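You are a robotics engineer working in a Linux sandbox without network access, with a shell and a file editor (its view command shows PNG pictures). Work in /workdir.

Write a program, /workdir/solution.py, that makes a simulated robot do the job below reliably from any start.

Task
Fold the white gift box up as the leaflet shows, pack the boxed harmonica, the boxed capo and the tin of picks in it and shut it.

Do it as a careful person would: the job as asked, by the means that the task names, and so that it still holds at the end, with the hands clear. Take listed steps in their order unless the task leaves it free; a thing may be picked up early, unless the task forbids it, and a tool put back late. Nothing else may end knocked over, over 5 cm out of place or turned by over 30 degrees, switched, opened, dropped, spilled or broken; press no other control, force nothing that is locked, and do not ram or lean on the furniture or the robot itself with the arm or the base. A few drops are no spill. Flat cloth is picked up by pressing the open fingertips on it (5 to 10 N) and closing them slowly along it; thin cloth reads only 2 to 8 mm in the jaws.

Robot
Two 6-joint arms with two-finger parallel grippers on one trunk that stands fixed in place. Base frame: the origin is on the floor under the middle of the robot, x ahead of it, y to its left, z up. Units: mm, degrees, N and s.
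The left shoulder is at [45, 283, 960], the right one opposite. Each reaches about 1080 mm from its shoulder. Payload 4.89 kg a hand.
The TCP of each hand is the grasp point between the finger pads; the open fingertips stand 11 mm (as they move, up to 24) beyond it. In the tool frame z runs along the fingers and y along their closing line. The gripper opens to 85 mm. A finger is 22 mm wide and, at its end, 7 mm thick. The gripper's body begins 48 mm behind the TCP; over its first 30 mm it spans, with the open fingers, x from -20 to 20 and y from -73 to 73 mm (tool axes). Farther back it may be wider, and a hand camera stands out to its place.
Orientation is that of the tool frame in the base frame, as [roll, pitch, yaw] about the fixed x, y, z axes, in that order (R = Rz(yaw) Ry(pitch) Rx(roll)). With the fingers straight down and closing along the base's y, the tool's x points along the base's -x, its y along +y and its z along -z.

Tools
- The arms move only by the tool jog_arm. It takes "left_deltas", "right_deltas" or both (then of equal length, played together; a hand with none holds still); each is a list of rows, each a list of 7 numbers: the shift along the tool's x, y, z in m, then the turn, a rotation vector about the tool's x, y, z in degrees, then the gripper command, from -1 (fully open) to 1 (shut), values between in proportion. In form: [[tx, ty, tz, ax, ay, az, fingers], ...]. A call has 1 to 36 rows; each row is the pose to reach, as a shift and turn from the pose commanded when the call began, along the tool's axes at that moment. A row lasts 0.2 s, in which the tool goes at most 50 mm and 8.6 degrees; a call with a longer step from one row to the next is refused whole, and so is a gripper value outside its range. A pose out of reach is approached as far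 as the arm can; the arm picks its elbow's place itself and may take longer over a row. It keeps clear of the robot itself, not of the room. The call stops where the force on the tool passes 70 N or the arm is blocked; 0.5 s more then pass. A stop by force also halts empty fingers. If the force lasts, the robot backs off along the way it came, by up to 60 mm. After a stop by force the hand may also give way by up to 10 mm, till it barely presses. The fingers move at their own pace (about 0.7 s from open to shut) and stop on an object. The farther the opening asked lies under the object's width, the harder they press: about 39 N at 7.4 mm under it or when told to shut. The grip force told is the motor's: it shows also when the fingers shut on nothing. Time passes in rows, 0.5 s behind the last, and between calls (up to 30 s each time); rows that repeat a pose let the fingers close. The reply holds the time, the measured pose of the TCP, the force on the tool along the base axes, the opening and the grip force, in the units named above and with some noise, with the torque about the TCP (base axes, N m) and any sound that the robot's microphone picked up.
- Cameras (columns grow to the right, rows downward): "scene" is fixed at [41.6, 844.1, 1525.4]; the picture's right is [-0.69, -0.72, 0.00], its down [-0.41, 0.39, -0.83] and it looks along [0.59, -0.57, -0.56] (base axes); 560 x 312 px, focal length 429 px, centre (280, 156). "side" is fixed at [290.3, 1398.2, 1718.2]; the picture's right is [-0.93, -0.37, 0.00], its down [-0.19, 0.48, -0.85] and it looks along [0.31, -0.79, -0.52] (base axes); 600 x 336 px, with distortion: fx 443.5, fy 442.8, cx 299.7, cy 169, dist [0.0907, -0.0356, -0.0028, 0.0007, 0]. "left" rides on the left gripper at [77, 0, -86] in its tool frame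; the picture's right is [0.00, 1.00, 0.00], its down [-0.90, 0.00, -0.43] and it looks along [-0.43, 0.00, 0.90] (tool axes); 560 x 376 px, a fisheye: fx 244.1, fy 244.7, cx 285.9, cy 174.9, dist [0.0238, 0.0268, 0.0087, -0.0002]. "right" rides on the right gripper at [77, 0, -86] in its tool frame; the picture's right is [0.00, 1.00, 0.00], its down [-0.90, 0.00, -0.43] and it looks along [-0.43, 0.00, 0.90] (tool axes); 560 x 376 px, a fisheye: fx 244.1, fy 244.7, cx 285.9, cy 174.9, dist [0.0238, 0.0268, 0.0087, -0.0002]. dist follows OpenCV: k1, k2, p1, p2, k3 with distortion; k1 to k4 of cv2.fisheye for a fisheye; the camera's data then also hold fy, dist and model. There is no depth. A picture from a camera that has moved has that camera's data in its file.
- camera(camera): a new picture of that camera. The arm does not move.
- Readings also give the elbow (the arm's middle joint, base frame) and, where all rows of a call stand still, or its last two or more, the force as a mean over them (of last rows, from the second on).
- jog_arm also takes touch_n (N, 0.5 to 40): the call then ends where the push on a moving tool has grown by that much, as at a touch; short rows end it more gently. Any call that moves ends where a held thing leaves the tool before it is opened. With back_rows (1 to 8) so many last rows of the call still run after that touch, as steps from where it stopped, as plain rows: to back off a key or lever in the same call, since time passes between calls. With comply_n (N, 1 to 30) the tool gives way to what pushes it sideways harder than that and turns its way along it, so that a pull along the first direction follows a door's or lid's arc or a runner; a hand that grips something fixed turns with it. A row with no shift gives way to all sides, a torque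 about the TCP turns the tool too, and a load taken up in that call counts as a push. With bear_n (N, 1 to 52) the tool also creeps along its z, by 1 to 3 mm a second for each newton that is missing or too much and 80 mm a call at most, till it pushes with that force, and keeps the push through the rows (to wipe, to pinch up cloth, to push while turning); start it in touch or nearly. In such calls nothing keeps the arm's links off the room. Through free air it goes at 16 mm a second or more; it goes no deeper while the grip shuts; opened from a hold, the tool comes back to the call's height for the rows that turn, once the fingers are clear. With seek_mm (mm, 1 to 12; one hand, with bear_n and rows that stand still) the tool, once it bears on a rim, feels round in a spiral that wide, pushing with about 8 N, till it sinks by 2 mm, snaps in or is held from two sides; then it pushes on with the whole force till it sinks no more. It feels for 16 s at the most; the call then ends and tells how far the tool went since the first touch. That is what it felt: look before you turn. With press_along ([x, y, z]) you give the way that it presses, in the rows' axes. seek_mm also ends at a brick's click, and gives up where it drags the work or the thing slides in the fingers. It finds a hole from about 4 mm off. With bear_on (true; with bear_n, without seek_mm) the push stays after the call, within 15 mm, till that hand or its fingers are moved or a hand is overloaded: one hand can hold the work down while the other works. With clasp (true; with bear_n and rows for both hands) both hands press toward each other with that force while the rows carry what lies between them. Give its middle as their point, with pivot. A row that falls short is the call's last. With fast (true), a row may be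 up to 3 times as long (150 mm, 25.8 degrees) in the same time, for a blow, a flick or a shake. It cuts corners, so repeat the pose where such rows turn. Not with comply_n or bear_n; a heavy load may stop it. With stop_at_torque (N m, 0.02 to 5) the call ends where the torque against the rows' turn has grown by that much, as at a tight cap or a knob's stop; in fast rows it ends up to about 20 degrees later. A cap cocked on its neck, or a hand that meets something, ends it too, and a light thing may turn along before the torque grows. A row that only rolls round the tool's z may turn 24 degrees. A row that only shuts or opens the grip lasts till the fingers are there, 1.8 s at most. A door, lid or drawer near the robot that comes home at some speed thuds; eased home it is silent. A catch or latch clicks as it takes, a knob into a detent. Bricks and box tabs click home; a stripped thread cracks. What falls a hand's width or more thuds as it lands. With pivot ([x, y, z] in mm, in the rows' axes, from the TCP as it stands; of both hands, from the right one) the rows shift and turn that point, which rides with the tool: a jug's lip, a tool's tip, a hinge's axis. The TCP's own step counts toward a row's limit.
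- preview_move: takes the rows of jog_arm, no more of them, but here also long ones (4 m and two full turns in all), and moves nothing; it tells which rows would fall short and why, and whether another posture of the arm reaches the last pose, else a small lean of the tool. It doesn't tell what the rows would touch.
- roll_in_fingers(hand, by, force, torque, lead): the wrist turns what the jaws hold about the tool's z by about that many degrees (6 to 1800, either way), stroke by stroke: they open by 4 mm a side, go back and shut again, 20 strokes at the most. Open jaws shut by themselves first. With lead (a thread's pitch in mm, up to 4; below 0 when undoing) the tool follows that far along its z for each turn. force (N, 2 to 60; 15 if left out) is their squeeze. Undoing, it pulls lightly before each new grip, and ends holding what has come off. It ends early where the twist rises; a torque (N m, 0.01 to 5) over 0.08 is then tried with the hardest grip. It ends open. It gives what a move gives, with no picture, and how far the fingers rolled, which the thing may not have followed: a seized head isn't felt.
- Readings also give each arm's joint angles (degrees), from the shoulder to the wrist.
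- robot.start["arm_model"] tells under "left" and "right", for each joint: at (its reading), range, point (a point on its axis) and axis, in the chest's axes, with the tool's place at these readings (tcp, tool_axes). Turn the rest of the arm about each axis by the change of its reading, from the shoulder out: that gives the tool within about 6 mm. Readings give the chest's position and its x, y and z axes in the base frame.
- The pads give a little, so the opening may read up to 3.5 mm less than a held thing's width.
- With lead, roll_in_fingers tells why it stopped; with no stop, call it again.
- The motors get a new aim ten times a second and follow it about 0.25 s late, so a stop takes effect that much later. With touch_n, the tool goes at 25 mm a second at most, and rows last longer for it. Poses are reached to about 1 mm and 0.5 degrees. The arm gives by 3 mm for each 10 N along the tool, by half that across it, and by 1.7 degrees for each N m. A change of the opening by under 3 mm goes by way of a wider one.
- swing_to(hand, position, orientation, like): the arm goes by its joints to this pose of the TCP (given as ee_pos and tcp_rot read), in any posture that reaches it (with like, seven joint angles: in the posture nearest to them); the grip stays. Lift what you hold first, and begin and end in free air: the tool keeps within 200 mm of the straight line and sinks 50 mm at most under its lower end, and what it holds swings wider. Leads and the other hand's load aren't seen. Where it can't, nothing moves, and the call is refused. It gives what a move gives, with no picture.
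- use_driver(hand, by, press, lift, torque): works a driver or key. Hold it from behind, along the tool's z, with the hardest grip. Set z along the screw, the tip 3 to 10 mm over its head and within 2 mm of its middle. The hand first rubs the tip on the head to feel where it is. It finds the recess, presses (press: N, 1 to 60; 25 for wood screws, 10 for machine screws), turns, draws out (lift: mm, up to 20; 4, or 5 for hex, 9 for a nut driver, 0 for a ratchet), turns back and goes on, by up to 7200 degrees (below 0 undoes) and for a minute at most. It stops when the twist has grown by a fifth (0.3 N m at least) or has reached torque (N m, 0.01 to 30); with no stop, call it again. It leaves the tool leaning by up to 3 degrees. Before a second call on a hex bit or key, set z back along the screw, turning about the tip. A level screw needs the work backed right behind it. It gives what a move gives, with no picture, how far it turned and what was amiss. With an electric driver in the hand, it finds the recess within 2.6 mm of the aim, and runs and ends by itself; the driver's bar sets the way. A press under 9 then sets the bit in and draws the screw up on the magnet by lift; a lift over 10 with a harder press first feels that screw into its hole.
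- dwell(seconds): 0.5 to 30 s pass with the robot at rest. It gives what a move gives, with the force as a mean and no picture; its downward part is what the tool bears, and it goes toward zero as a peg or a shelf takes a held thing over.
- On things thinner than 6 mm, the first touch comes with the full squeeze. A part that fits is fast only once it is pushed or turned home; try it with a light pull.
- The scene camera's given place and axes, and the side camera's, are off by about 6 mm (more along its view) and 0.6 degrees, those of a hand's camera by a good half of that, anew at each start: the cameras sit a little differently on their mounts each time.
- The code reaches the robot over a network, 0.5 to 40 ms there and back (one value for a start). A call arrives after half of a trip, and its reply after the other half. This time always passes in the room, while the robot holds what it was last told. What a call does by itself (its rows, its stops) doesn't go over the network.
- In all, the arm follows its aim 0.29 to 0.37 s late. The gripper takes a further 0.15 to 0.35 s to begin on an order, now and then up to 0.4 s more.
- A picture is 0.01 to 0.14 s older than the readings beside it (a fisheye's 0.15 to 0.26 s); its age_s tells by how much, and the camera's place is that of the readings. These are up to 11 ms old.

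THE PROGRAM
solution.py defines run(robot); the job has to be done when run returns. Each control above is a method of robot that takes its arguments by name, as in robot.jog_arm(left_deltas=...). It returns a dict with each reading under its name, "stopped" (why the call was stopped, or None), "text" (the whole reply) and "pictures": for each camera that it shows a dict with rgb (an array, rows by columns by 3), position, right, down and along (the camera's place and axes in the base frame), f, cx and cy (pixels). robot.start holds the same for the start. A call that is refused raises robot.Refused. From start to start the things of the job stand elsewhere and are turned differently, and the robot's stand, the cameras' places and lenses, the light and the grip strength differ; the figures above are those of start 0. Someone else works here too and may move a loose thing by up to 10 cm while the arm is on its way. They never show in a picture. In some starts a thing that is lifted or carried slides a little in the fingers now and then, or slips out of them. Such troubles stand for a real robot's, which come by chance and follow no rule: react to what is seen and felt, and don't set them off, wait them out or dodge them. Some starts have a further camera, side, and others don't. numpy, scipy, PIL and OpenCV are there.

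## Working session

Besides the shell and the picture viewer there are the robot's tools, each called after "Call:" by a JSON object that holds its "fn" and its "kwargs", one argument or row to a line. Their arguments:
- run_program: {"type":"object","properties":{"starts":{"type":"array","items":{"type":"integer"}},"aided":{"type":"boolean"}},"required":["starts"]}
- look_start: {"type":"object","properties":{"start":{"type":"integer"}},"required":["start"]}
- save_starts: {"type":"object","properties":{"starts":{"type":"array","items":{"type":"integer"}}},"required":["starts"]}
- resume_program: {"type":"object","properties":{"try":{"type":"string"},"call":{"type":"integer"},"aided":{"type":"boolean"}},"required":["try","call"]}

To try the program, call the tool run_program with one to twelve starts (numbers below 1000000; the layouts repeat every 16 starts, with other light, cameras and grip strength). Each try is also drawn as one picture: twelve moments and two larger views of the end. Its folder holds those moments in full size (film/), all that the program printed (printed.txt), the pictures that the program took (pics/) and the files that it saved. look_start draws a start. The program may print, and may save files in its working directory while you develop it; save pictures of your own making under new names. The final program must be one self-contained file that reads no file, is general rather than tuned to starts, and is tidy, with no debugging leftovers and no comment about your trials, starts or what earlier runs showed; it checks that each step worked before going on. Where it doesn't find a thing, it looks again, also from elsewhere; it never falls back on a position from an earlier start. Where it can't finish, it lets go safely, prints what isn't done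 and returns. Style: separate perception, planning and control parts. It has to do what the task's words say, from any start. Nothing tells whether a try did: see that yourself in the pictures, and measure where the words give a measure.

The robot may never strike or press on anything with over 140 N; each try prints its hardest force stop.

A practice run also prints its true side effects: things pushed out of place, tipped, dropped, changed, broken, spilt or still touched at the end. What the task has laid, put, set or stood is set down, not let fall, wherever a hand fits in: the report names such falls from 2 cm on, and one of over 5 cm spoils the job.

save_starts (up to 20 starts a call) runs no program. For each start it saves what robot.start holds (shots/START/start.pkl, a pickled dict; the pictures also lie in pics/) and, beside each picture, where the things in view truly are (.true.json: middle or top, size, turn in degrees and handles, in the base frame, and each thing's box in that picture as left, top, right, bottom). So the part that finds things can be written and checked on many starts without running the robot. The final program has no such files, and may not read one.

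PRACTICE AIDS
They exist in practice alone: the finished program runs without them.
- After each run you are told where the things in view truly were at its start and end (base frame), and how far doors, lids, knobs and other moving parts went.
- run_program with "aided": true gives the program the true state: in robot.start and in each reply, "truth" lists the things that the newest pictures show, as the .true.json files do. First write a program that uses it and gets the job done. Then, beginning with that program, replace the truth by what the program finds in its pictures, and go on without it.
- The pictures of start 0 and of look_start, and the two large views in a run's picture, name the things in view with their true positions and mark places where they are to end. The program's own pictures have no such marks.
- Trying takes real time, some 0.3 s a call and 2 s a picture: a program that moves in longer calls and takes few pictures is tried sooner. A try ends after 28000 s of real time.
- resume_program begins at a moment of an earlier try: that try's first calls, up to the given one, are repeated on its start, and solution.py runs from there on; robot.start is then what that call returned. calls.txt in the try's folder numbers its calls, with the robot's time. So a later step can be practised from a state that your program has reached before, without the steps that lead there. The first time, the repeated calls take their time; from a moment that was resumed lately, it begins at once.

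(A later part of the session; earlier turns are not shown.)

```bash
cd /workdir; ls runs/064_start39 runs/064_start39/pics | head -80; tail -50 runs/064_start39/calls.txt | cut -c1-150
```

```text
runs/064_start39:
calls.txt
film
film.png
pics
printed.txt
solution.py

runs/064_start39/pics:
000_left.json
000_left.png
000_right.json
000_right.png
000_scene.json
000_scene.png
000_side.json
000_side.png
002_left.json
002_left.png
003_right.json
003_right.png
005_left.json
005_left.png
006_right.json
006_right.png
009_left.json
009_left.png
010_right.json
010_right.png
012_left.json
012_left.png
013_right.json
013_right.png
016_left.json
016_left.png
017_right.json
017_right.png
019_left.json
019_left.png
020_right.json
020_right.png
027_left.json
027_left.png
028_right.json
028_right.png
035_left.json
035_left.png
036_right.json
036_right.png
043_left.json
043_left.png
044_right.json
044_right.png
052_right.json
052_right.png
062_right.json
062_right.png
085_right.json
085_right.png
092_right.json
092_right.png
099_right.json
099_right.png
149_right.json
149_right.png
161_left.json
161_left.png
168_left.json
168_left.png
180_left.json
180_left.png
199_left.json
199_left.png
211_left.json
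211_left.png
223_left.json
223_left.png
235_left.json
235_left.png
246_left.json
167 452.4 s jog_arm
168 456.3 s jog_arm
169 456.3 s camera
170 460.5 s jog_arm
171 462.1 s jog_arm
172 463.6 s jog_arm
173 465.0 s jog_arm
174 466.5 s jog_arm
175 467.4 s jog_arm
176 472.6 s jog_arm
177 475.2 s dwell
178 478.0 s jog_arm
179 481.9 s jog_arm
180 481.9 s camera
181 486.3 s jog_arm
182 487.8 s jog_arm
183 489.3 s jog_arm
184 490.8 s jog_arm
185 492.2 s jog_arm
186 493.1 s jog_arm
187 498.4 s jog_arm
188 500.9 s dwell
189 503.8 s jog_arm
190 507.6 s jog_arm
191 507.7 s camera
192 511.8 s jog_arm
193 513.3 s jog_arm
194 514.8 s jog_arm
195 516.2 s jog_arm
196 517.7 s jog_arm
197 518.6 s jog_arm
198 523.9 s jog_arm
199 526.4 s dwell
200 529.2 s jog_arm
201 533.3 s jog_arm
202 533.3 s camera
203 537.5 s jog_arm
204 539.1 s jog_arm
205 540.6 s jog_arm
206 542.1 s jog_arm
207 543.5 s jog_arm
208 544.4 s jog_arm
209 549.7 s jog_arm
210 552.2 s dwell
211 555.1 s jog_arm
212 558.9 s jog_arm
213 559.0 s camera
214 560.5 s jog_arm
215 562.2 s jog_arm
216 565.9 s jog_arm
```

```bash
cd /workdir && cat dev/parts/20_seeing.py
```

```text
# ---------------------------------------------------------------------------- perception

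TABLE_HEIGHTS = range(680, 821, 20)
BLOOM = 0.6  # pixels by which white card looks wider than it is
MOUNT_SPREAD = vec(3.5, 3.5, 3.5, 0.4, 0.4, 0.4)


class Picture:
    """A picture of a hand's fisheye camera."""

    def __init__(self, hand, data):
        self.hand = hand
        self.rgb = np.asarray(data["rgb"], np.float32)
        self.light = self.rgb.mean(axis=2)
        self.focal, self.centre, self.bend = vec(data["f"], data["fy"]), vec(data["cx"], data["cy"]), vec(*data["dist"])
        self.given = vec(*data["position"]), np.column_stack([data["right"], data["down"], data["along"]])
        self.position, self.axes = self.given
        self.cast = np.ones(3, np.float32)

    def set_mount(self, mount):
        """Correct the camera's given pose by a shift and a turn in its own axes."""
        position, axes = self.given
        self.position, self.axes = position + axes @ mount[:3], axes @ turn(mount[3:])

    def project(self, points):
        local = (np.asarray(points) - self.position) @ self.axes
        radius = np.hypot(local[..., 0], local[..., 1]) + 1e-9
        angle = np.arctan2(radius, local[..., 2])
        bent = angle * np.polyval([*self.bend[::-1], 1], np.minimum(angle, 1.3) ** 2)
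        return self.centre + self.focal * local[..., :2] * (bent / radius)[..., None]

    def on_level(self, pixels, height):
        """The points at this height that the pixels show."""
        lens = np.array([[self.focal[0], 0, self.centre[0]], [0, self.focal[1], self.centre[1]], [0, 0, 1]])
        flat = cv2.fisheye.undistortPoints(np.reshape(pixels, (-1, 1, 2)).astype(float), lens, self.bend)
        rays = np.column_stack([flat[:, 0], np.ones(len(flat))]) @ self.axes.T
        return self.position + rays * ((height - self.position[2]) / rays[:, 2])[:, None]


def sampled(image, pixels):
    """The image at a grid of pixels, black outside of it."""
    pixels = pixels.astype(np.float32)
    return cv2.remap(image, pixels[..., 0], pixels[..., 1], cv2.INTER_LINEAR)


def level_grid(xs, ys, height):
    return np.stack([*np.meshgrid(xs, ys, indexing="ij"), np.full((len(xs), len(ys)), height)], axis=-1)


class Blank:
    """The flat blank as a map of its panels and as points along their rims."""

    CORNER = vec(-150, -220)

    def __init__(self):
        self.map = np.full((590, 300), -1, np.int16)
        for number, panel in enumerate(PANELS.values()):
            cv2.fillPoly(self.map, [np.round((panel.outline - self.CORNER) * 16).astype(np.int32)], number, shift=4)
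        rims = [(number, *rim) for number, panel in enumerate(PANELS.values()) for rim in self._rim(panel)]
        self.panel, self.point, self.outward = map(np.array, zip(*rims))
        beyond = self.point[:, None] + self.outward[:, None] * vec(2, 4, 7)[:, None]
        self.is_cut = (self.panel_at(beyond) < 0).all(axis=1)

    def panel_at(self, points):
        """The number of the panel at each point, or -1."""
        cells = np.round(np.clip(points[..., :2] - self.CORNER, 0, (299, 589))).astype(int)
        return self.map[cells[..., 1], cells[..., 0]]

    @staticmethod
    def _rim(panel):
        corners = np.array([(*corner, 0) for corner in panel.outline], float)
        following = np.roll(corners, -1, axis=0)
        winding = np.sign(np.cross(corners, following)[:, 2].sum())
        for start, end in zip(corners, following):
            length = np.linalg.norm(end - start)
            along, count = (end - start) / length, int((length - 2) // 5)
            for place in length / 2 + 5 * (np.arange(count) - (count - 1) / 2):
                yield start + place * along, winding * np.cross(along, UP)


BLANK = Blank()


def find_blank(pictures, heights=TABLE_HEIGHTS):
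    """The frame of the flat blank to within a few mm, by sliding its shape over the table."""
    cell, half = 6, 52
    xs, ys = np.arange(150, 1450, cell), np.arange(-800, 800, cell)
    offsets = level_grid(*[np.arange(-half, half + 1) * cell] * 2, 0)
    shapes = {}
    for yaw in range(-180, 180, 4):
        inside = (BLANK.panel_at(Frame(yaw=yaw).from_base(offsets) + MIDDLE) >= 0).astype(np.float32)
        outer = cv2.dilate(inside, np.ones((5, 5))) - inside
        inner = inside - cv2.erode(inside, np.ones((5, 5)))
        shapes[yaw] = (inner / inner.sum() + inside / inside.sum()) / 2 - outer / outer.sum()
    best_score, best = 0.45, None
    for height in heights:
        lights = np.array([sampled(p.light, p.project(level_grid(xs, ys, height))) for p in pictures])
        white = np.clip((lights / np.percentile(lights, 99) - 0.55) / 0.25, 0, 1)
        white = (white.sum(axis=0) / np.maximum((lights > 50).sum(axis=0), 1)).astype(np.float32)
        for yaw, shape in shapes.items():
            _, score, _, (column, row) = cv2.minMaxLoc(cv2.matchTemplate(white, shape, cv2.TM_CCORR))
            if score > best_score:
                origin = Frame(xs[row + half], ys[column + half], height, yaw).to_base(-MIDDLE)
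                best_score, best = score, Frame(*origin, yaw)
    return best


class Edges:
    """The rims of a box that a picture should show.

    Card that faces up is lighter than standing card or the table. So each rim has a polarity:
    1 where the light falls across it, -1 where it rises, 0 where only the colour may change.
    """

    def __init__(self, box, picture, names=PANELS):
        self.picture = picture
        rotations, shifts = box.placements()
        eyes = np.einsum("pij,pi->pj", rotations, box.frame.from_base(picture.position) - shifts)
        faces = np.vstack([rotations[:, :, 2] * np.sign(eyes[:, 2:]), np.zeros(3)])  # the last is the background
        chosen = np.flatnonzero(np.isin(BLANK.panel, [list(PANELS).index(name) for name in names]))
        panel, outward, is_cut = BLANK.panel[chosen], BLANK.outward[chosen], BLANK.is_cut[chosen]
        sight = unit(eyes[panel] - BLANK.point[chosen])
        to_face = np.outer(np.sign(sight[:, 2]), UP) * CARD / 2
        aside = unit(np.cross(np.cross(UP, outward), sight)) * np.sign(sight[:, 2:])

        def first_met(points):
            """The first other panel on the line of sight through each point, and whether it lies before the point."""
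            ends = np.einsum("pij,pni->pnj", rotations, box.place(panel, points) - shifts[:, None])
            share = eyes[:, 2:] / (eyes[:, 2:] - ends[..., 2] + 1e-9)
            numbers = np.arange(len(PANELS))[:, None]
            met = BLANK.panel_at(eyes[:, None] + share[..., None] * (ends - eyes[:, None])) == numbers
            share = np.where(met & (share > 0) & (numbers != panel), share, np.inf)
            return np.where(np.isinf(share.min(axis=0)), -1, share.argmin(axis=0)), share.min(axis=0) < 0.99

        rim = BLANK.point[chosen] + to_face
        hidden = first_met(rim - 3 * outward - aside)[1]
        next_to, beyond = (first_met(rim + distance * aside)[0] for distance in (3, 6))
        contrast = np.maximum(faces[panel, 2], 0) - np.maximum(faces[beyond, 2], 0)
        polarity = np.sign(contrast) * (np.abs(contrast) > 0.45)
        shows_cut = (sight * outward).sum(axis=1) > 0
        rim -= 2 * to_face * (shows_cut & is_cut & (polarity < 1))[:, None]
        in_corner = ~is_cut & (beyond >= 0) & (sight[:, 2] > 0)
        rim += 3 * outward * (in_corner * np.where(polarity > 0, -1, 0))[:, None]
        distinct = (next_to == beyond) & ((faces[panel] * faces[beyond]).sum(axis=1) < 0.8)
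        keep = ~hidden & distinct & (np.abs(sight[:, 2]) > 0.1) & ~(in_corner & (polarity < 1))
        self.panel, self.flat, self.polarity = panel[keep], rim[keep], polarity[keep]
        self.weight = np.where(in_corner | (polarity == 0), 0.25, 0.5)[keep]
        self.start = self.pixels(box)
        along = self.pixels(box, np.cross(outward[keep], UP)) - self.start
        across = unit(along[:, ::-1] * (1, -1))
        self.across = across * np.sign((across * (self.pixels(box, aside[keep]) - self.start)).sum(axis=1))[:, None]

    def pixels(self, box, offset=0):
        return self.picture.project(box.frame.to_base(box.place(self.panel, self.flat + offset)))

    def steepness(self, reach):
        """The offsets in pixels across the rims, and how sharply the picture changes at each; 0 on the black hands."""
        offsets = np.arange(-reach - 4, reach + 4.1, 0.5)
        if not len(self.panel):
            return offsets[8:-8], np.zeros((0, len(offsets) - 16))
        colours = sampled(self.picture.rgb, self.start[:, None] + self.across[:, None] * offsets[:, None])
        light, polarity = colours.mean(axis=2), self.polarity[:, None]
        fall, tint = (-4 * gaussian_filter1d(channel, 1.6, axis=1, order=1)[:, 8:-8]
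                      for channel in (light, colours[..., 0] - colours[..., 2]))
        sides = np.array([np.maximum(light[:, :-16], light[:, 4:-12]), np.minimum(light[:, 12:-4], light[:, 16:])])
        plausible = (sides.min(axis=0) > np.maximum(0.2 * sides.max(axis=0), 36)) & (sides.max(axis=0) > 55 + 35 * np.abs(polarity))
        change = np.where(polarity == 0, np.hypot(fall, 1.5 * tint), polarity * fall)
        return offsets[8:-8], plausible * (np.maximum(change, 0) / (light.max(axis=1, keepdims=True) + 20) + 1e-3)

    def search(self, reach):
        """Find each rim in the picture, within this many pixels."""
        offsets, steep = self.steepness(reach + 0.5)
        offsets, before, peak, after = offsets[1:-1], steep[:, :-2], steep[:, 1:-1], steep[:, 2:]
        is_peak = (peak > 0.06) & (peak >= before) & (peak >= after) & (np.minimum(before, after) > 0)
        merit = is_peak * (np.minimum(peak, 0.25) * (1 - 0.5 * (offsets / reach) ** 2) + 0.3 * peak)
        best = np.arange(len(merit)), merit.argmax(axis=1)
        self.found, self.in_view = is_peak[best], (peak > 0).any(axis=1)
        self.offset = (offsets + 0.25 * (after - before) / np.maximum(2 * peak - before - after, 1e-6))[best]
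        return self

    def misses(self, box, bloom):
        """How many pixels the found rims lie outside of those of this box."""
        return (self.offset - bloom * self.polarity - ((self.pixels(box) - self.start) * self.across).sum(axis=1))[self.found]


@dataclass
class Fit:
    """A box as fitted, the number of rim points that it meets, and their share of those in view."""

    box: Box
    met: int
    share: float

    @property
    def is_good(self):
        return self.met >= 70 and self.share >= 0.45


def fit_edges(pictures, model, spread, reaches, names=PANELS):
    """Fit model(values) -> box to the pictures; the values are expected within about spread of zero."""
    spread = np.append(spread, 0.25)
    values = np.zeros(len(spread))
    for reach in reaches:
        box = model(values[:-1])
        edges = [Edges(box, picture, names).search(reach) for picture in pictures]
        weights = np.concatenate([rims.weight[rims.found] for rims in edges])

        def misses(trial):
            box = model(trial[:-1])
            return np.concatenate([rims.misses(box, BLOOM + trial[-1]) for rims in edges])

        def cost(trial):
            off = misses(trial) / (0.25 + reach / 8)
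            return np.concatenate([weights * np.sign(off) * np.sqrt(np.log1p(off ** 2)), trial / spread])

        values = least_squares(cost, values, x_scale=spread, max_nfev=15).x
    met = int((np.abs(misses(values)) < 1.2).sum())
    return Fit(model(values[:-1]), met, met / (sum(rims.in_view.sum() for rims in edges) + 1))


def calibrate(pictures, frame, height_spread):
    """Find the flat blank exactly, and with it how the two cameras sit on their hands."""
    mounts = {}

    def model(values):
        mounts.update(zip(HANDS, values[4:].reshape(2, 6)))
        for picture in pictures:
            picture.set_mount(mounts[picture.hand])
        return Box(frame.moved(*values[:4]))

    return fit_edges(pictures, model, [10, 10, 3, height_spread, *MOUNT_SPREAD, *MOUNT_SPREAD], (14, 10, 6, 3, 2)), mounts


def search_frame(box, pictures, names, span):
    """The box, moved by up to span to where its rims best part white from dark."""
    steps = np.linspace(-span, span, 2 * int(span / 6) + 1)
    shifts = level_grid(steps, steps, 0).reshape(-1, 1, 3)
    edges = [Edges(box, picture, names) for picture in pictures]
    best_score, best = -np.inf, box
    for yaw in np.linspace(-span / 4, span / 4, 2 * int(span / 12) + 1):
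        frame, score = box.frame.moved(yaw=yaw), np.zeros(len(shifts))
        for rims in (rims for rims in edges if len(rims.panel)):
            pixels = rims.picture.project(frame.to_base(box.place(rims.panel, rims.flat)) + shifts)
            inside, outside = (sampled(rims.picture.light, pixels + way * 4 * rims.across) for way in (-1, 1))
            fall = rims.polarity * (inside - outside) / (np.maximum(inside, outside) + 1)
            score += np.where(fall < 0.78, np.clip(fall, 0, 0.3), 0).sum(axis=1)
        if score.max() > best_score:
            best_score, best = score.max(), Box(frame.moved(*shifts[score.argmax(), 0, :2]), box.angles)
    return best


def lit_area(box, picture):
    """A picture of how far the card that the camera would see faces up."""
    rotations, shifts = box.placements()
    points = box.place(BLANK.panel, BLANK.point)
    pixels = np.round(picture.project(box.frame.to_base(points))).astype(np.int32)
    eye = box.frame.from_base(picture.position)
    lit = np.zeros(picture.light.shape, np.float32)
    for number in sorted(range(len(PANELS)), key=lambda number: points[BLANK.panel == number, 2].mean()):
        normal = rotations[number, :, 2]
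        facing_up = normal[2] * np.sign(normal @ (eye - shifts[number]))
        cv2.fillPoly(lit, [pixels[BLANK.panel == number]], float(np.clip(2 * facing_up - 0.6, 0, 1)))
    return lit


def search_angles(box, pictures, ranges, names):
    """The box with the creases at the angles that best explain the light areas and the named panels' rims."""
    whiteness = [np.clip((picture.light / np.percentile(picture.light, 98) - 0.56) / 0.12, -1, 1) * (picture.light > 40)
                 for picture in pictures]

    def score(candidate):
        steep = np.concatenate([Edges(candidate, picture, names).steepness(1.5)[1].max(axis=1) for picture in pictures])
        areas = sum((lit_area(candidate, picture) * white).sum() for picture, white in zip(pictures, whiteness))
        return np.clip(steep, 0, 0.2).sum() / (len(steep) + 15) + areas / 8000

    def best_of(choices):
        return max((box.with_angles(dict(zip(ranges, angles))) for angles in product(*choices)), key=score)

    step = 2 if len(ranges) == 1 else 5
    box = best_of(np.arange(low, high + 1, step) for low, high in ranges.values())
    return best_of(box.angles[name] + np.arange(1 - step, step) for name in ranges)


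def track_box(box, pictures, ranges, span=0):
    """Find the box anew. The creases in ranges may lie anywhere in theirs; the others have moved little."""
    def refined(box, creases, reaches, names):
        def model(values):
            angles = {name: box.angles[name] + change for name, change in zip(creases, values[3:])}
            return Box(box.frame.moved(*values[:3]), {**box.angles, **angles})

        return fit_edges(pictures, model, [4, 4, 1.5] + [2] * len(creases), reaches, names)

    carried = [name for name in PANELS if set(ranges) & set(lineage(name))]
    steady = [name for name in PANELS if name not in carried]
    if span:
        box = search_frame(box, pictures, steady, span)
    box = refined(box, [], (9, 5), steady).box
    if ranges:
        box = search_angles(box, pictures, ranges, carried)
    return refined(box, sorted({*box.loose_creases(), *ranges}), (5, 3, 2), PANELS)


def colour_cast(pictures, blank):
    """The tint that a camera gives to the grey table around the blank."""
    points = blank.frame.to_base((BLANK.point + 25 * BLANK.outward)[BLANK.is_cut])
    colours = np.concatenate([sampled(picture.rgb, picture.project(points[None]))[0] for picture in pictures])
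    colours = colours[colours.mean(axis=1) > 50]
    return np.median(colours / colours.mean(axis=1, keepdims=True), axis=0) if len(colours) else np.ones(3, np.float32)


class Table:
    """Where the table top is bare, and where its near edge runs."""

    CELL = 4
    XS, YS = np.arange(400, 1200, CELL), np.arange(-700, 700, CELL)

    def __init__(self, pictures, blank):
        self.height = blank.frame.z
        self.grid = grid = level_grid(self.XS, self.YS, self.height)
        covered = (BLANK.panel_at(blank.frame.from_base(grid)) >= 0).astype(np.uint8)
        around = (cv2.dilate(covered, np.ones((31, 31))) > cv2.dilate(covered, np.ones((7, 7)))) & (grid[..., 0] > blank.frame.x)
        bare_votes, other_votes = np.zeros((2, *covered.shape))
        for picture in pictures:
            colours = cv2.blur(sampled(picture.rgb, picture.project(grid)), (2, 2))
            light = colours.mean(axis=2)
            tint = colours / (light[..., None] + 1)
            steep = picture.position[2] - self.height > 0.6 * np.linalg.norm(grid - picture.position, axis=2)
            shown = cv2.erode(((light > 42) & steep).astype(np.uint8), np.ones((3, 3))) > 0
            if (around & shown).sum() > 300:
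                bare = np.linalg.norm(tint - np.median(tint[around & shown], axis=0), axis=2) < 0.09
                bare &= light < 1.45 * np.median(light[around & shown])
                bare_votes += bare & shown
                other_votes += ~bare & shown
        self.bare = bare_votes > 0.4 * other_votes
        self.other = (other_votes > 0) & ~self.bare & (covered == 0)

    def near_edge(self):
        """The x of the edge that faces the robot, or None."""
        starts = [self.XS[row] - self.CELL / 2
                  for bare, other in zip(self.bare.T, self.other.T) for row in range(6, len(bare) - 8)
                  if bare[row:row + 8].all() and other[row - 6:row].all() and not bare[:row].sum() > 10]
        return float(np.median(starts)) if len(starts) > 20 else None

    def things_besides(self, sightings, edge):
        """Points of the table that are taken by anything but the blank and these items."""
        other = cv2.morphologyEx(self.other.astype(np.uint8), cv2.MORPH_OPEN, np.ones((5, 5))) > 0
        return self.grid[other & ~self._under(sightings, 20) & (self.grid[..., 0] > edge + 10)]

    def room_without(self, gone, added):
        """A function that tells how far points are from anything but bare table, after some items have moved."""
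        bare = (self.bare | self._under(gone, 12)) & ~self._under(added, 0)
        room = cv2.distanceTransform(bare.astype(np.uint8), cv2.DIST_L2, 5) * self.CELL

        def room_at(points):
            cells = np.clip((points - self.grid[0, 0])[:, :2] / self.CELL, 0, np.subtract(room.shape, 1))
            return room[tuple(np.round(cells).astype(int).T)]

        return room_at

    def forget(self, sighting):
        self.bare |= self._under([sighting], 12)

    def _under(self, sightings, margin):
        under = np.zeros_like(self.bare)
        for sighting in sightings:
            under |= (np.abs(sighting.frame.from_base(self.grid)[..., :2]) < vec(*sighting.size[:2]) / 2 + margin).all(axis=2)
        return under


@dataclass
class Sighting:
    """An item as it lies: the middle of its foot, its width, length and height, and how well that fits."""

    frame: Frame
    size: tuple
    misfit: float = 0.0

    def corners(self):
        return self.frame.to_base(np.array(list(np.ndindex(2, 2, 2))) * self.size - vec(*self.size[:2], 0) / 2)


def coloured_patches(picture, item):
    """The outlines of the patches that have the item's colour."""
    colours = cv2.GaussianBlur(picture.rgb / picture.cast, (0, 0), 0.7)
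    hue, saturation, value = cv2.cvtColor(colours, cv2.COLOR_RGB2HSV).transpose(2, 0, 1)
    mask = (np.abs(wrap(hue - item.hue)) < item.hue_range) & (saturation * value > item.saturation * (value + 15))
    mask = cv2.morphologyEx(mask.astype(np.uint8), cv2.MORPH_CLOSE, np.ones((5, 5)))
    outlines, _ = cv2.findContours(mask, cv2.RETR_EXTERNAL, cv2.CHAIN_APPROX_SIMPLE)
    return [outline[:, 0].astype(float) for outline in outlines if cv2.contourArea(outline) > 120]


def find_item(picture, item, level):
    """The item where it lies on this level, on whichever face, or None."""
    directions = np.array([(cos(angle), sin(angle)) for angle in range(0, 360, 10)]).T
    sightings = []
    for outline in coloured_patches(picture, item):
        extent = (outline @ directions).max(axis=0) + 0.5
        for height in set(item.size):
            width, length = sorted(np.delete(item.size, item.size.index(height)).tolist())
            ground = picture.on_level(outline, level + 0.6 * height)[:, :2]
            (x, y), sides, yaw = cv2.minAreaRect(ground.astype(np.float32))
            is_below = unit(picture.position - (x, y, level))[2] > 0.55
            if not (is_below and all(0.7 * size < side < size + 2.5 * height for size, side in zip((width, length), sorted(sides)))):
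                continue

            def misses(place):
                corners = Sighting(Frame(*place[:2], level, place[2]), (width, length, height)).corners()
                off = (picture.project(corners) @ directions).max(axis=0) - extent
                return off - np.clip(off.mean(), 0, 2)  # a patch looks smaller on white card

            fit = min((least_squares(misses, (x, y, yaw + more), loss="soft_l1") for more in (0, 90)), key=lambda fit: fit.cost)
            frame = Frame(*fit.x[:2], level, wrap(fit.x[2], 180))
            misfit = np.sqrt(np.mean(fit.fun ** 2)) * np.linalg.norm(frame.origin - picture.position) / picture.focal[0]
            sightings.append(Sighting(frame, (width, length, height), misfit * (1 if height == item.size[2] else 1.5)))
    return min((sighting for sighting in sightings if sighting.misfit < 2.6), key=lambda s: s.misfit, default=None)


def best_sighting(pictures, item, level):
    """The sighting that is nearest and fits best, or None."""
    sightings = [((1 + sighting.misfit) * np.linalg.norm(picture.position - sighting.frame.origin) ** 2, sighting)
                 for picture in pictures if (sighting := find_item(picture, item, level))]
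    return min(sightings, key=lambda pair: pair[0], default=(0, None))[1]
```

```bash
cd /workdir && cat dev/parts/10_shapes.py dev/parts/25_eyes.py dev/parts/45_bench.py; cat dev/tfit.py; cat dev/tail.py
```

```text
# ---------------------------------------------------------------------------- shapes

CARD = 2.8
NEAR, FAR = -1, 1
FRONT, BACK = -1, 1
MIDDLE = vec(0, 74, 0)  # of the flat blank


@dataclass(frozen=True)
class Panel:
    """A piece of the flat blank: what it hangs on, a point of that crease, the way out, its outline."""

    parent: str
    crease: tuple
    outward: tuple
    outline: tuple


def paired(part, side):
    return f"{'near' if side == NEAR else 'far'} {part}"


def ear_of(side, end):
    return paired("front ear" if end == FRONT else "back ear", side)


def blank_panels():
    def symmetric(*half):
        return (*half, *((-x, y) for x, y in half[::-1]))

    panels = {
        "floor": Panel("", (0, 0), (0, 1), symmetric((81.5, -86.5), (81.5, 86.5))),
        "front wall": Panel("floor", (0, -86.5), (0, -1), symmetric((81, -86.5), (81, -139.5))),
        "wall top": Panel("front wall", (0, -139.5), (0, -1), symmetric((79, -139.5), (79, -146.3))),
        "inner wall": Panel("wall top", (0, -146.3), (0, -1), symmetric(
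            (77, -146.3), (74.5, -196), (60, -196), (60, -199), (27, -199), (27, -196))),
        "back wall": Panel("floor", (0, 86.5), (0, 1), symmetric((79.7, 86.5), (79.7, 139.7))),
        "lid": Panel("back wall", (0, 139.7), (0, 1), symmetric((77, 139.7), (77, 302.8))),
        "flap": Panel("lid", (0, 302.8), (0, 1), symmetric((71, 302.8), (60, 347))),
    }
    wing = ((77, 147.5), (86, 149.5), (96, 156), (107, 170), (121, 195), (121, 279), (77, 296))
    ear = ((83, 83), (131, 83), (131, 125), (121.5, 142.7), (83, 142.7))
    for side in (NEAR, FAR):
        panels[paired("side", side)] = Panel("floor", (81.5 * side, 0), (side, 0), tuple(
            (x * side, y) for x, y in ((81.5, -83), (132.7, -83), (132.7, 83), (81.5, 83))))
        panels[paired("wing", side)] = Panel("lid", (77 * side, 237), (side, 0), tuple((x * side, y) for x, y in wing))
        for end in (FRONT, BACK):
            panels[ear_of(side, end)] = Panel(paired("side", side), (106.5 * side, 83 * end), (0, end), tuple(
                (x * side, y * end) for x, y in ear))
    return panels


PANELS = blank_panels()


LATCHED = {"front wall": 89.6, "wall top": 79, "inner wall": 100,
           "near side": 89, "far side": 89, "near front ear": 90, "far front ear": 90}


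def lineage(name):
    """The panel and all that it hangs on."""
    return [name, *lineage(PANELS[name].parent)] if name else []


@dataclass
class Box:
    """Where the box stands and how far each crease is folded."""

    frame: Frame
    angles: dict = field(default_factory=dict)
    _placements: tuple = field(default=None, repr=False)

    def with_angles(self, angles):
        return Box(self.frame, {**self.angles, **angles})

    def loose_creases(self):
        """Those that are bent and that the front wall's tabs do not keep in place."""
        is_latched = LATCHED.items() <= self.angles.items()
        return [name for name, angle in self.angles.items() if abs(angle) > 4 and not (is_latched and name in LATCHED)]

    def placements(self):
        """For each panel, the rotation and shift that take it from the flat blank into the box frame."""
        if self._placements is None:
            placed = {"": (np.eye(3), CARD / 2 * UP)}
            for name, panel in PANELS.items():
                rotation, shift = placed[panel.parent]
                (x, y), crease = panel.outward, vec(*panel.crease, 0)
                fold = turn(self.angles.get(name, 0) * vec(y, -x, 0))
                placed[name] = rotation @ fold, shift + rotation @ (crease - fold @ crease)
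            self._placements = tuple(map(np.array, zip(*map(placed.get, PANELS))))
        return self._placements

    def place(self, numbers, points):
        """Where these points of the flat blank are, each on the panel of its number."""
        rotations, shifts = self.placements()
        return np.einsum("nij,nj->ni", rotations[numbers], points) + shifts[numbers]

    def spot(self, name, reach):
        """The point of a panel at this reach from its crease, the way out and the way its inside faces."""
        panel = PANELS[name]
        rotation, shift = (part[list(PANELS).index(name)] for part in self.placements())
        outward = rotation @ vec(*panel.outward, 0)
        return rotation @ vec(*panel.crease, 0) + shift + reach * outward, outward, rotation[:, 2]


@dataclass(frozen=True)
class Item:
    """A thing to pack: its width, length and height, and the colour of its wrapping."""

    name: str
    size: tuple
    hue: float
    hue_range: float
    saturation: float


HARMONICA = Item("harmonica", (31, 105, 21), 357, 20, 0.3)
CAPO = Item("capo", (36, 75, 18), 45, 15, 0.38)
TIN = Item("tin of picks", (44, 44, 17), 166, 36, 0.12)
ITEMS = (TIN, HARMONICA, CAPO)


class Eyes:
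    """Takes pictures with the hands' cameras and keeps what is known about their mounts and colours."""

    def __init__(self, robot):
        self.robot = robot
        self.mounts = {hand: np.zeros(6) for hand in HANDS}
        self.casts = {hand: np.ones(3, np.float32) for hand in HANDS}

    def take(self, hand):
        return self.corrected(Picture(hand, self.robot.camera(camera=hand)["pictures"][hand]))

    def corrected(self, picture):
        picture.set_mount(self.mounts[picture.hand])
        picture.cast = self.casts[picture.hand]
        return picture


class Bench:
    """The hands, the eyes and what is known of the things, with the moves that all steps share.

    Poses are in the box frame unless another frame is given.
    """

    def __init__(self, robot):
        self.hands, self.eyes = Hands(robot), Eyes(robot)
        self.box = self.table = self.holder = None
        self.places = {}

    def angle(self, name):
        return self.box.angles.get(name, 0)

    def tip(self, hand):
        return self.hands.tip(hand, self.box.frame)

    def force(self, hand):
        return self.hands.force(hand, self.box.frame)

    def go(self, hand, path, **options):
        return self.hands.move(hand, self.box.frame, path, **options)

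    def reachable(self, hand, tip, axes, *opening):
        return (tip, within_reach(hand, self.box.frame, tip, axes), *opening)

    def clear_height(self, hand):
        """A height at which the fingertips pass over what stands on this hand's side."""
        return max(110, lid_summit(self.box)[2] + 30) if hand == "left" else 110

    def make_room(self, hand, y):
        """Take the other hand away from where this one is going, unless it is holding the box."""
        other = HANDS[1 - HANDS.index(hand)]
        if other != self.holder and SIDE_OF[other] * (self.tip(other)[1] - y) < 150:
            self.travel(other, vec(0, y + 190 * SIDE_OF[other], max(160, self.clear_height(other))), lengthwise(other), FULL_OPENING)

    def travel(self, hand, tip, axes, opening, height=None, frame=None):
        """Go up, across and down to a pose through free air."""
        if frame:
            tip, axes = self.box.frame.from_base(frame.to_base(tip)), self.box.frame.axes.T @ frame.axes @ axes
        self.make_room(hand, tip[1])
        height = height or self.clear_height(hand)
        start, start_axes = self.hands.pose(hand, self.box.frame)
        up, over = (vec(*point[:2], max(point[2], height)) for point in (start, tip))
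        path = [self.reachable(hand, up, start_axes), self.reachable(hand, over, axes, opening), self.reachable(hand, tip, axes)]
        if abs(heading(axes) - heading(start_axes)) > 120:
            path.insert(1, self.reachable(hand, (up + over) / 2, attitude((heading(axes) + heading(start_axes)) / 2)))
        if not self.go(hand, path, rest=1):
            raise Unfinished(f"the {hand} hand met something on its way")

    def touch_down(self, hand, point, axes):
        """Lower the shut fingers onto a point. Gives by how much they stopped above it."""
        resting = against(point, UP, axes)[2]
        above = np.inf
        for _ in range(TRIES):
            self.go(hand, [(vec(*point[:2], resting - 6), axes)], speed=20, touch_n=3)
            before, above = above, self.tip(hand)[2] - resting
            if above < 1.5 or before - above < 0.7:
                break
        return above

    def hold(self, hand, point, force, lean=30):
        """Pin the box down with the shut fingers; the push stays while the other hand works."""
        for _ in range(TRIES):
            self.let_go()
            axes = within_reach(hand, self.box.frame, point, lengthwise(hand, lean))
            self.travel(hand, point + 26 * UP, axes, 0)
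            self.holder = hand
            if abs(self.touch_down(hand, point, axes)) < 4.5:
                self.hands.stay(hand, 17, bear_n=force, bear_on=True, press_along=(-self.hands.aim[hand][1][2]).tolist())
                if self.force(hand)[2] > 0.6 * force:
                    return
            self.let_go()
            self.look(hand, point[1])
        raise Unfinished("the box cannot be held down")

    def let_go(self):
        if self.holder:
            tip, axes = self.hands.pose(self.holder)
            self.hands.move(self.holder, Frame(), [(tip + 45 * UP, axes)], rest=1)
            self.hands.aim[self.holder] = self.hands.pose(self.holder)
            self.holder = None

    def look(self, hand, y, ranges=None):
        """Look down on the box and bring its place and the angles in ranges up to date."""
        height = max(160, self.clear_height(hand))
        for x, back, up in ((0, 0, 0), (-40, 0, 25), (0, 50, 50)):
            self.travel(hand, vec(x, y + back * SIDE_OF[hand], height + up), lengthwise(hand), FULL_OPENING)
            if self.glance(ranges):
                return
        raise Unfinished("the box cannot be made out")

    def glance(self, ranges=None, share=0):
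        """Bring the box up to date from where the raised hands are. False if it does not show well enough."""
        pictures = [self.eyes.take(hand) for hand in HANDS if self.tip(hand)[2] > 120]
        for span in (0, 36, 110):
            fit = track_box(self.box, pictures, ranges or {}, span)
            if fit.is_good and fit.share > share:
                self.box = fit.box
                return True
        return False


# replays the recorded looks of runs with the present perception
import sys; sys.path.insert(0,'/workdir/dev')
from sol import *; import time
S=load(); ab=lambda n:''.join(w[0] for w in n.split())
show=[a[1:] for a in sys.argv[1:] if a[0]=='@']; ims=[]
for run in [d.split('/')[-1] for a in sys.argv[1:] if a[0]!='@' for d in sorted(glob.glob('/workdir/runs/'+a+'*'))]:
  for f in fits(S,run):
    t=f['true']
    if t is None or not (f['box'].angles or f['ranges']) and not show: continue
    if show and str(f['n']) not in show: continue
    prior=S.Box(f['box'].frame,{**{k:(t.angles.get(k,v) if abs(t.angles.get(k,v)-v)>12 else v) for k,v in f['box'].angles.items()},**{k:0 for k in f['ranges']}})
    if f['ranges']: f['ranges']=dict([next(iter(f['ranges'].items()))]) if 'side' in next(iter(f['ranges'])) else f['ranges']
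    prior=prior.with_angles({k:-17 for k,v in t.angles.items() if 'ear' in k and v<-5 and k not in f['ranges'] and prior.angles.get(k,0)>-5})
    if prior.angles.get('wall top',0)>70: prior=prior.with_angles({k:90 for k in ('near side','far side','near front ear','far front ear')})
    P=[p for p in f['P'] if p.position[2]>900]; t0=time.time(); r=S.track_box(prior,P,f['ranges']); b=r.box
    wrong=S.track_box(S.Box(prior.frame.moved(25,18,6),prior.angles),P,f['ranges'])
    print(run[4:],f['n'],'err %.1f %.1f %.1f'%(b.frame.x-t.frame.x,b.frame.y-t.frame.y,b.frame.yaw-t.frame.yaw),'met',r.met,'%.2f'%r.share,'(wrong %d %.2f off %.0f)'%(wrong.met,wrong.share,np.linalg.norm(wrong.box.frame.origin-t.frame.origin)),
      *['%s%s=%.0f/%.0f'%('*'*(k in f['ranges']),ab(k),v,t.angles.get(k,np.nan)) for k,v in b.angles.items() if k in f['ranges'] or abs(v-t.angles.get(k,v))>4])
    if show: ims+=[draw(S,b,p,1.5) for p in P]
if ims: sheet(ims,2)


# ======== dev only
import pickle as _pk, base64 as _b64, zlib as _z, time as _time, traceback as _tb, json as _json
_LOG=open('log.txt','w')
def _say(*a): print(*a,file=_LOG,flush=True)
def _ab(n): return ''.join(w[0] for w in n.replace('left','near').replace('right','far').replace('lid wing','wing').replace('lid flap','flap').split())
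class _Spy:
    def __init__(s,robot):
        s.r=robot; s.start=robot.start; s.Refused=robot.Refused; s.n=0; s.T={}; s.fresh={}; s.t=0; s.last=robot.start; s.pics=[]; s.cams=['scene','left','right']
        try: robot.camera(camera='side') if _SIDE else 1/0; s.cams.append('side'); s.n=1
        except Exception: pass
    def _note(s,r):
        s.n+=1; s.t=r.get('time_s',s.t); tr=r.get('truth') or []; tr=tr['things'] if isinstance(tr,dict) else tr
        return {t['name']:t for t in tr}
    def camera(s,**k):
        r=s.r.camera(**k); t=s._note(r); s.fresh.update(t); s.pics.append((s.n,k['camera'],t)); return r
    def dwell(s,**k): r=s.r.dwell(**k); s._note(r); return r
    def jog_arm(s,**k):
        r=s.r.jog_arm(**k); s._note(r); s.last=r
        ex=[l[:110] for l in r['text'].split('\n') if not l.startswith(('stops so far','time_s','left_','right_','chest','left joints','right joints','truth'))]
        B=_B[0]; fr=B.box.frame if B.box else Frame(); old=B.hands.reading; B.hands.reading=r
        _say('  #%d %.1f'%(s.n,s.t),' | '.join('%s %s F%s w%.0f'%(h[0],B.hands.tip(h,fr).round(1),B.hands.force(h,fr).round(1),B.hands.width(h)) for h in HANDS if h+'_deltas' in k),*[e.replace('the force on the tool changed by as much as was asked','TOUCH').split('; the commanded')[0] for e in ex])
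        B.hands.reading=old
        if _TRACE[0]: s.trace()
        return r
    def trace(s):
        T={}
        for c in _TRACE[0]:
            if c in s.cams: T.update(s._note(s.r.camera(camera=c)))
        b=T.get('white gift box')
        _say('      T',' '.join('%s=%.0f'%(_ab(n[15:]),t['now']) for n,t in sorted(T.items()) if 'now' in t and abs(t['now'])>2),(b['centre'],b['yaw']) if b else '')
_TRACE=[()]
_B=[None]; _FIX=False; _SIDE=False; _MID=False
def _report(tag,met=''):
    B=_B[0]; S=B.hands.robot; T=S.fresh; S.fresh={}; b=T.get('white gift box'); f=B.box.frame
    tr={_ab(n[15:]):t['now'] for n,t in T.items() if 'now' in t}; es={_ab(n):a for n,a in B.box.angles.items()}
    _say('%s #%d (%.1f %.1f %.1f)'%(tag,S.n,f.x,f.y,f.yaw),'err(%.1f %.1f %.1f)'%(f.x-b['centre'][0],f.y-b['centre'][1],f.yaw-b['yaw']) if b else '',met,
         ' '.join('%s=%s/%s'%(k,'%.0f'%es[k] if k in es else '-','%.0f'%tr[k] if k in tr else '?') for k in sorted(set(tr)|set(es)) if abs(es.get(k,0))>1 or abs(tr.get(k,0))>2))
_track=track_box; _FITS=[]; _MET=[0]
def track_box(box,pictures,ranges,span=0):
    out=_track(box,pictures,ranges,span); _MET.append('%d/%.2f'%(out.met,out.share)); S=_B[0].hands.robot
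    _FITS.append(dict(n=S.n,k=len(pictures),frame=tuple(box.frame.__dict__.values()),angles=box.angles,ranges=ranges,span=span,mounts=_B[0].eyes.mounts,casts=_B[0].eyes.casts,views=[(p.hand,p.given[0]) for p in pictures],truth=dict(S.fresh))); return out
def _wrap(f,tag):
    def g(*a,**k):
        del _MET[:]; r=f(*a,**k); T=dict(_B[0].hands.robot.fresh); _report(tag,' '.join(_MET))
        if _FIX and 'white gift box' in T and tag=='LOOK':
            B=_B[0]; b=T['white gift box']; fr=B.box.frame; fix=[]
            if not r or np.hypot(fr.x-b['centre'][0],fr.y-b['centre'][1])>3.5 or abs(fr.yaw-b['yaw'])>1.5: fr=Frame(*b['centre'][:2],fr.z,b['yaw']); fix.append('frame')
            tr={n[15:].replace('left','near').replace('right','far').replace('lid wing','wing').replace('lid flap','flap'):t['now'] for n,t in T.items() if 'now' in t}
            new={n:v for n,v in tr.items() if abs(v-B.box.angles.get(n,0))>(4 if n in('back wall','lid') else 10)}
            B.box=Box(fr,{**B.box.angles,**new})
            if fix or new: _say('FIX',*fix,*new)
            return True
        return r
    return g
Bench.glance=_wrap(Bench.glance,'LOOK'); rise_from_blank=_wrap(rise_from_blank,'RISE')
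_find=find_item
def find_item(picture,item,level):
    s=_find(picture,item,level); S=_B[0].hands.robot
    t=[x for n,x in S.pics[-1][2].items() if item.name in n] if S.pics else []
    if _B[0].table is not None and len(_B[0].places)==3:
        _say('ITEM #%d'%S.n,item.name,s and '(%.1f %.1f %.0f) %s fit %.1f'%(s.frame.x,s.frame.y,s.frame.yaw,s.size,s.misfit),'true',[(x['centre'],x['yaw'],x['tilt']) for x in t])
    return s
def _pack_state(B):
    fr=lambda f:tuple(f.__dict__.values())
    return dict(frame=fr(B.box.frame),angles=B.box.angles,mounts=B.eyes.mounts,casts=B.eyes.casts,holder=B.holder,aim=B.hands.aim,opening=B.hands.opening,
        places={i.name:(fr(p.frame),p.size) for i,p in B.places.items()},bare=np.packbits(B.table.bare),other=np.packbits(B.table.other),reading={k:v for k,v in B.hands.reading.items() if k not in('pictures','truth')})
def _unpack(B,s):
    B.box=Box(Frame(*s['frame']),s['angles']); B.eyes.mounts=s['mounts']; B.eyes.casts=s['casts']; B.holder=s['holder']; B.hands.aim=s['aim']; B.hands.opening=s['opening']; B.hands.reading=s['reading']
    B.places={i:Sighting(Frame(*s['places'][i.name][0]),s['places'][i.name][1]) for i in ITEMS}
    T=B.table=Table.__new__(Table); T.height=B.box.frame.z; T.grid=level_grid(T.XS,T.YS,T.height); n=T.grid[...,0].size
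    T.bare,T.other=(np.unpackbits(s[k])[:n].reshape(T.grid.shape[:2])>0 for k in ('bare','other'))
def run(robot):
    np.set_printoptions(suppress=True); S=_Spy(robot)
    if _STATE: n0,st=min(_pk.loads(_z.decompress(_b64.b64decode(_STATE))),key=lambda x:np.abs(np.subtract(x[1]['reading']['left_ee_pos'],robot.start['left_ee_pos'])).sum()+np.abs(np.subtract(x[1]['reading']['right_ee_pos'],robot.start['right_ee_pos'])).sum()); S.start={**robot.start,**st['reading']} if not _MID else robot.start; S.n+=n0
    B=_B[0]=Bench(S)
    if _STATE: _unpack(B,st)
    if _MID: B.hands.reading=robot.start; B.hands.aim={h:B.hands.pose(h) for h in HANDS}
    done=[]
    try:
        for i,(name,step) in enumerate(STEPS):
            if i<_FROM or i>_TO: continue
            _say('== %d %s'%(i,name)); step(B); done.append('%d:%.0fs'%(i,S.t))
            _pk.dump((S.n,_pack_state(B)),open('state%d.pkl'%(i+1),'wb'))
        print('OK',*done)
    except Exception as e:
        _say(_tb.format_exc()); print('FAILED after',*done,'|',repr(e))
    _pk.dump(_FITS,open('fits.pkl','wb')); _pk.dump(S.pics,open('truths.pkl','wb'))
    if _TO>=len(STEPS)-1: withdraw(B)
```

```bash
cd /workdir && python3 -c "
from PIL import Image
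ims=[Image.open(f'runs/064_start39/pics/{n}_left.png') for n in (199,211,235,246)]
w,h=ims[0].size
S=Image.new('RGB',(int(w*1.5)*2,int(h*1.5)*2))
for i,m in enumerate(ims): S.paste(m.resize((int(w*1.5),int(h*1.5))),((i%2)*int(w*1.5),(i//2)*int(h*1.5)))
S.save('/tmp/s39.png')"; ls runs/064_start39/pics | tail -8; cat dev/sol.py; cat runs/064_start39/pics/211_left.json; cat dev/parts/50_setting.py
```

```text
211_left.json
211_left.png
223_left.json
223_left.png
235_left.json
235_left.png
246_left.json
246_left.png
# loads the parts as a module
import glob,sys,types,pickle,json,numpy as np,cv2
def load(upto='99'):
    src=''.join(open(f).read() for f in sorted(glob.glob('/workdir/dev/parts/*.py')) if f.split('/')[-1][:2]<=upto)
    open('/tmp/parts_mod.py','w').write(src); sys.path.insert(0,'/tmp'); sys.dont_write_bytecode=True
    import parts_mod; return parts_mod
def pic(S,png):
    c=json.load(open(png[:-4]+'.json')); c['rgb']=cv2.imread(png)[:,:,::-1]
    return S.Picture('left' if 'left' in png.split('/')[-1] else 'right',c)
def draw(S,box,p,sc=2,names=None,reach=2):
    e=S.Edges(box,p,names or S.PANELS).search(reach); im=cv2.resize(p.rgb[:,:,::-1].astype(np.uint8),None,fx=sc,fy=sc,interpolation=cv2.INTER_CUBIC)
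    for q,f,o in zip(e.start,e.found,e.offset):
        cv2.circle(im,tuple(((q+.5)*sc-.5).round().astype(int).tolist()),1,(0,0,255) if not f else (0,200,0) if abs(o)<1 else (255,0,255),-1)
    return im
def sheet(ims,cols,name='a'):
    h=max(i.shape[0] for i in ims); w=max(i.shape[1] for i in ims)
    ims=[cv2.copyMakeBorder(i,0,h-i.shape[0],0,w-i.shape[1],0) for i in ims]
    while len(ims)%cols: ims.append(ims[0]*0)
    cv2.imwrite(f'/workdir/v/{name}.png',np.vstack([np.hstack(ims[i:i+cols]) for i in range(0,len(ims),cols)]))
def things(tr):
    tr=tr['things'] if isinstance(tr,dict) else tr
    return {t['name']:t for t in tr or []}
def fits(S,run):
    """the recorded track_box calls of a run, with pictures and the true box"""
    d=glob.glob('/workdir/runs/'+run)[0]; F=pickle.load(open(d+'/fits.pkl','rb')); out=[]
    J=[(f,json.load(open(f))['position']) for f in sorted(glob.glob(d+'/pics/*.json')) if ('left' in f[-12:] or 'right' in f[-12:]) and 'true' not in f]
    at=0; last=None; full={}
    for f in F:
        if f['n']!=last:
            P=[]
            for h,pos in f['views']:
                i=next(i for i in range(at,len(J)) if h in J[i][0][-12:] and np.abs(np.subtract(J[i][1],pos)).max()<.01); at=i+1
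                p=pic(S,J[i][0][:-5]+'.png'); p.set_mount(f['mounts'][h]); p.cast=f['casts'][h]; p.file=J[i][0].split('/')[-1][:-5]; P.append(p)
            last=f['n']; T=f['truth']
            full.update({n[15:].replace('left','near').replace('right','far').replace('lid wing','wing').replace('lid flap','flap'):t['now'] for n,t in T.items() if 'now' in t})
            b=T.get('white gift box'); tb=S.Box(S.Frame(*b['centre'][:2],740,b['yaw']),dict(full)) if b else None
            out.append(dict(n=f['n'],P=P,box=S.Box(S.Frame(*f['frame']),f['angles']),ranges=f['ranges'],true=tb,run=run))
    return out
{"position": [672.1, 293.9, 1010.1], "right": [1.0, 0.0033, 0.0012], "down": [0.0025, -0.9029, 0.4297], "along": [0.0025, -0.4297, -0.9029], "f": 244.1, "cx": 285.9, "cy": 174.9, "fy": 244.7, "dist": [0.0238, 0.0268, 0.0087, -0.0002], "model": "fisheye", "age_s": 0.219}# ---------------------------------------------------------------------------- the job: finding and placing the blank


def survey(bench):
    """Find the blank, the table and the items, and learn how the cameras sit."""
    hands, eyes = bench.hands, bench.eyes

    def view_from(x, y, spread, z, yaw=0, lean=0):
        paths = {hand: [(vec(x, y + spread * side, z), attitude(-side * yaw, y=-lean), FULL_OPENING)]
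                 for hand, side in SIDE_OF.items()}
        hands.move_together(Frame(), paths, rest=1)
        return [eyes.take(hand) for hand in HANDS]

    for x in (760, 680, 820):
        pictures = view_from(x, 0, 260, 1090)
        if frame := find_blank(pictures):
            break
    else:
        raise Unfinished("no flat blank is to be seen")
    x, y, _ = frame.to_base(MIDDLE)
    for yaw, ahead, spread in ((90, 0, 180), (0, 50, 220), (-90, 0, 290)):
        pictures += view_from(min(x, 790) + ahead, y, spread, frame.z + 190, yaw, lean=8)
    fit, _ = calibrate(pictures, frame, 10)
    if not fit.is_good:
        raise Unfinished("the blank cannot be measured")
    bench.box = fit.box
    if cos(frame.yaw) < 0.3:
        raise Unfinished("the blank lies the wrong way round for the arms")

    poses = {hand: (vec(0, y, CARD), attitude(x=-10 * SIDE_OF[hand])) for hand, y in zip(HANDS, (230, -55))}
    hover(bench, poses)
    for _ in range(TRIES):
        above = min(bench.touch_down(hand, *pose) for hand, pose in poses.items())
        bench.box = Box(bench.box.frame.moved(z=above + PAD_GIVE))
        if above > -4.5:
            break
    else:
        raise Unfinished("the blank cannot be felt")
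    fit, eyes.mounts = calibrate(pictures, bench.box.frame, 0.2)
    bench.box = fit.box
    eyes.casts = {hand: colour_cast([picture for picture in pictures if picture.hand == hand], bench.box) for hand in HANDS}
    pictures += [Picture(hand, eyes.robot.start["pictures"][hand]) for hand in HANDS]
    pictures = [eyes.corrected(picture) for picture in pictures]
    bench.table = Table(pictures, bench.box)
    rise_from_blank(bench)
    for item in ITEMS:
        bench.places[item] = best_sighting(pictures, item, bench.box.frame.z) or search(bench, item)


def hover(bench, poses):
    """Bring the shut fingers of the hands just over these poses."""
    for hand in poses:
        if abs(heading(bench.hands.pose(hand, bench.box.frame)[1])) > 120:
            bench.go(hand, [bench.reachable(hand, bench.tip(hand), DOWN)])
    paths = {hand: [bench.reachable(hand, vec(*tip[:2], height), axes, 0) for height in (100, 22)]
             for hand, (tip, axes) in poses.items()}
    bench.hands.move_together(bench.box.frame, paths, rest=1)


def rise_from_blank(bench):
    """Raise both hands and find the blank anew."""
    paths = {hand: [(bench.tip(hand) + 30 * UP, bench.hands.pose(hand, bench.box.frame)[1]),
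                    bench.reachable(hand, MIDDLE + vec(0, 130 * side, 180), lengthwise(hand), FULL_OPENING)]
             for hand, side in SIDE_OF.items()}
    bench.hands.move_together(bench.box.frame, paths, rest=1)
    pictures = [bench.eyes.take(hand) for hand in HANDS]
    fit = track_box(bench.box, pictures, {}, 24)
    if fit.share < 0.7 and (frame := find_blank(pictures, [bench.box.frame.z])):
        fit = max(fit, track_box(Box(frame), pictures, {}), key=lambda fit: fit.met)
    if not fit.is_good:
        raise Unfinished("the blank is lost from sight")
    bench.box = fit.box


def position_blank(bench):
    """Move aside any item that is in the way, slide the blank to the table's edge and pin it there."""
    edge = bench.table.near_edge()
    if edge is None:
        raise Unfinished("the table's edge is not to be seen")
    goal = choose_work_place(bench.table, edge, bench.box.frame, bench.places)
    if blocking := items_in_the_way(bench.places, bench.box.frame, goal):
        for item in blocking:
            move_aside(bench, item, goal)
        for hand, side in SIDE_OF.items():
            bench.travel(hand, MIDDLE + vec(0, 130 * side, 180), lengthwise(hand), FULL_OPENING)
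        bench.glance()
    for _ in range(3 * TRIES):
        if ends := strokes(bench.box.frame, goal):
            push_blank(bench, ends[0], edge)
            continue
        placed = bench.box.frame
        bench.hold("left", vec(0, 30, CARD), 45, lean=35)
        bench.look("right", -60)
        if np.linalg.norm(bench.box.frame.origin - placed.origin) < 5 and abs(bench.box.frame.yaw) < 2.5:
            return
        bench.let_go()
    raise Unfinished("the blank does not go where it is pushed")


def push_blank(bench, end, edge):
    """Push the flat blank by its rim, with the fingertips on the table or, beyond its edge, lower still."""
    start, rims = bench.box.frame, pushers(bench.box.frame, end)
    paths = {}
    for hand, (tip, out) in rims.items():
        upright = attitude(x=-10 * SIDE_OF[hand] * (len(rims) - 1))
        axes = within_reach(hand, max(start, end, key=lambda frame: frame.to_base(tip)[0]), tip, upright)
        overhangs = max(frame.to_base(tip)[0] for frame in (start, end)) < edge - 24
        tip = tip + (against(tip, UP, axes)[2] - (9 if overhangs else 2.5)) * UP
        paths[hand] = [(start.to_base(tip + 6 * out), start.axes @ axes)]
        paths[hand] += [(frame.to_base(tip), frame.axes @ axes) for frame in frames_between(start, end, 8)]
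    hover(bench, {hand: (start.from_base(path[0][0]), start.axes.T @ path[0][1]) for hand, path in paths.items()})
    bench.hands.move_together(Frame(), {hand: path[:1] for hand, path in paths.items()}, speed=60, rest=1)
    if max(bench.force(hand)[2] for hand in rims) < 11:
        bench.hands.move_together(Frame(), paths, speed=40, rest=1)
        bench.box = Box(end)
    rise_from_blank(bench)
```

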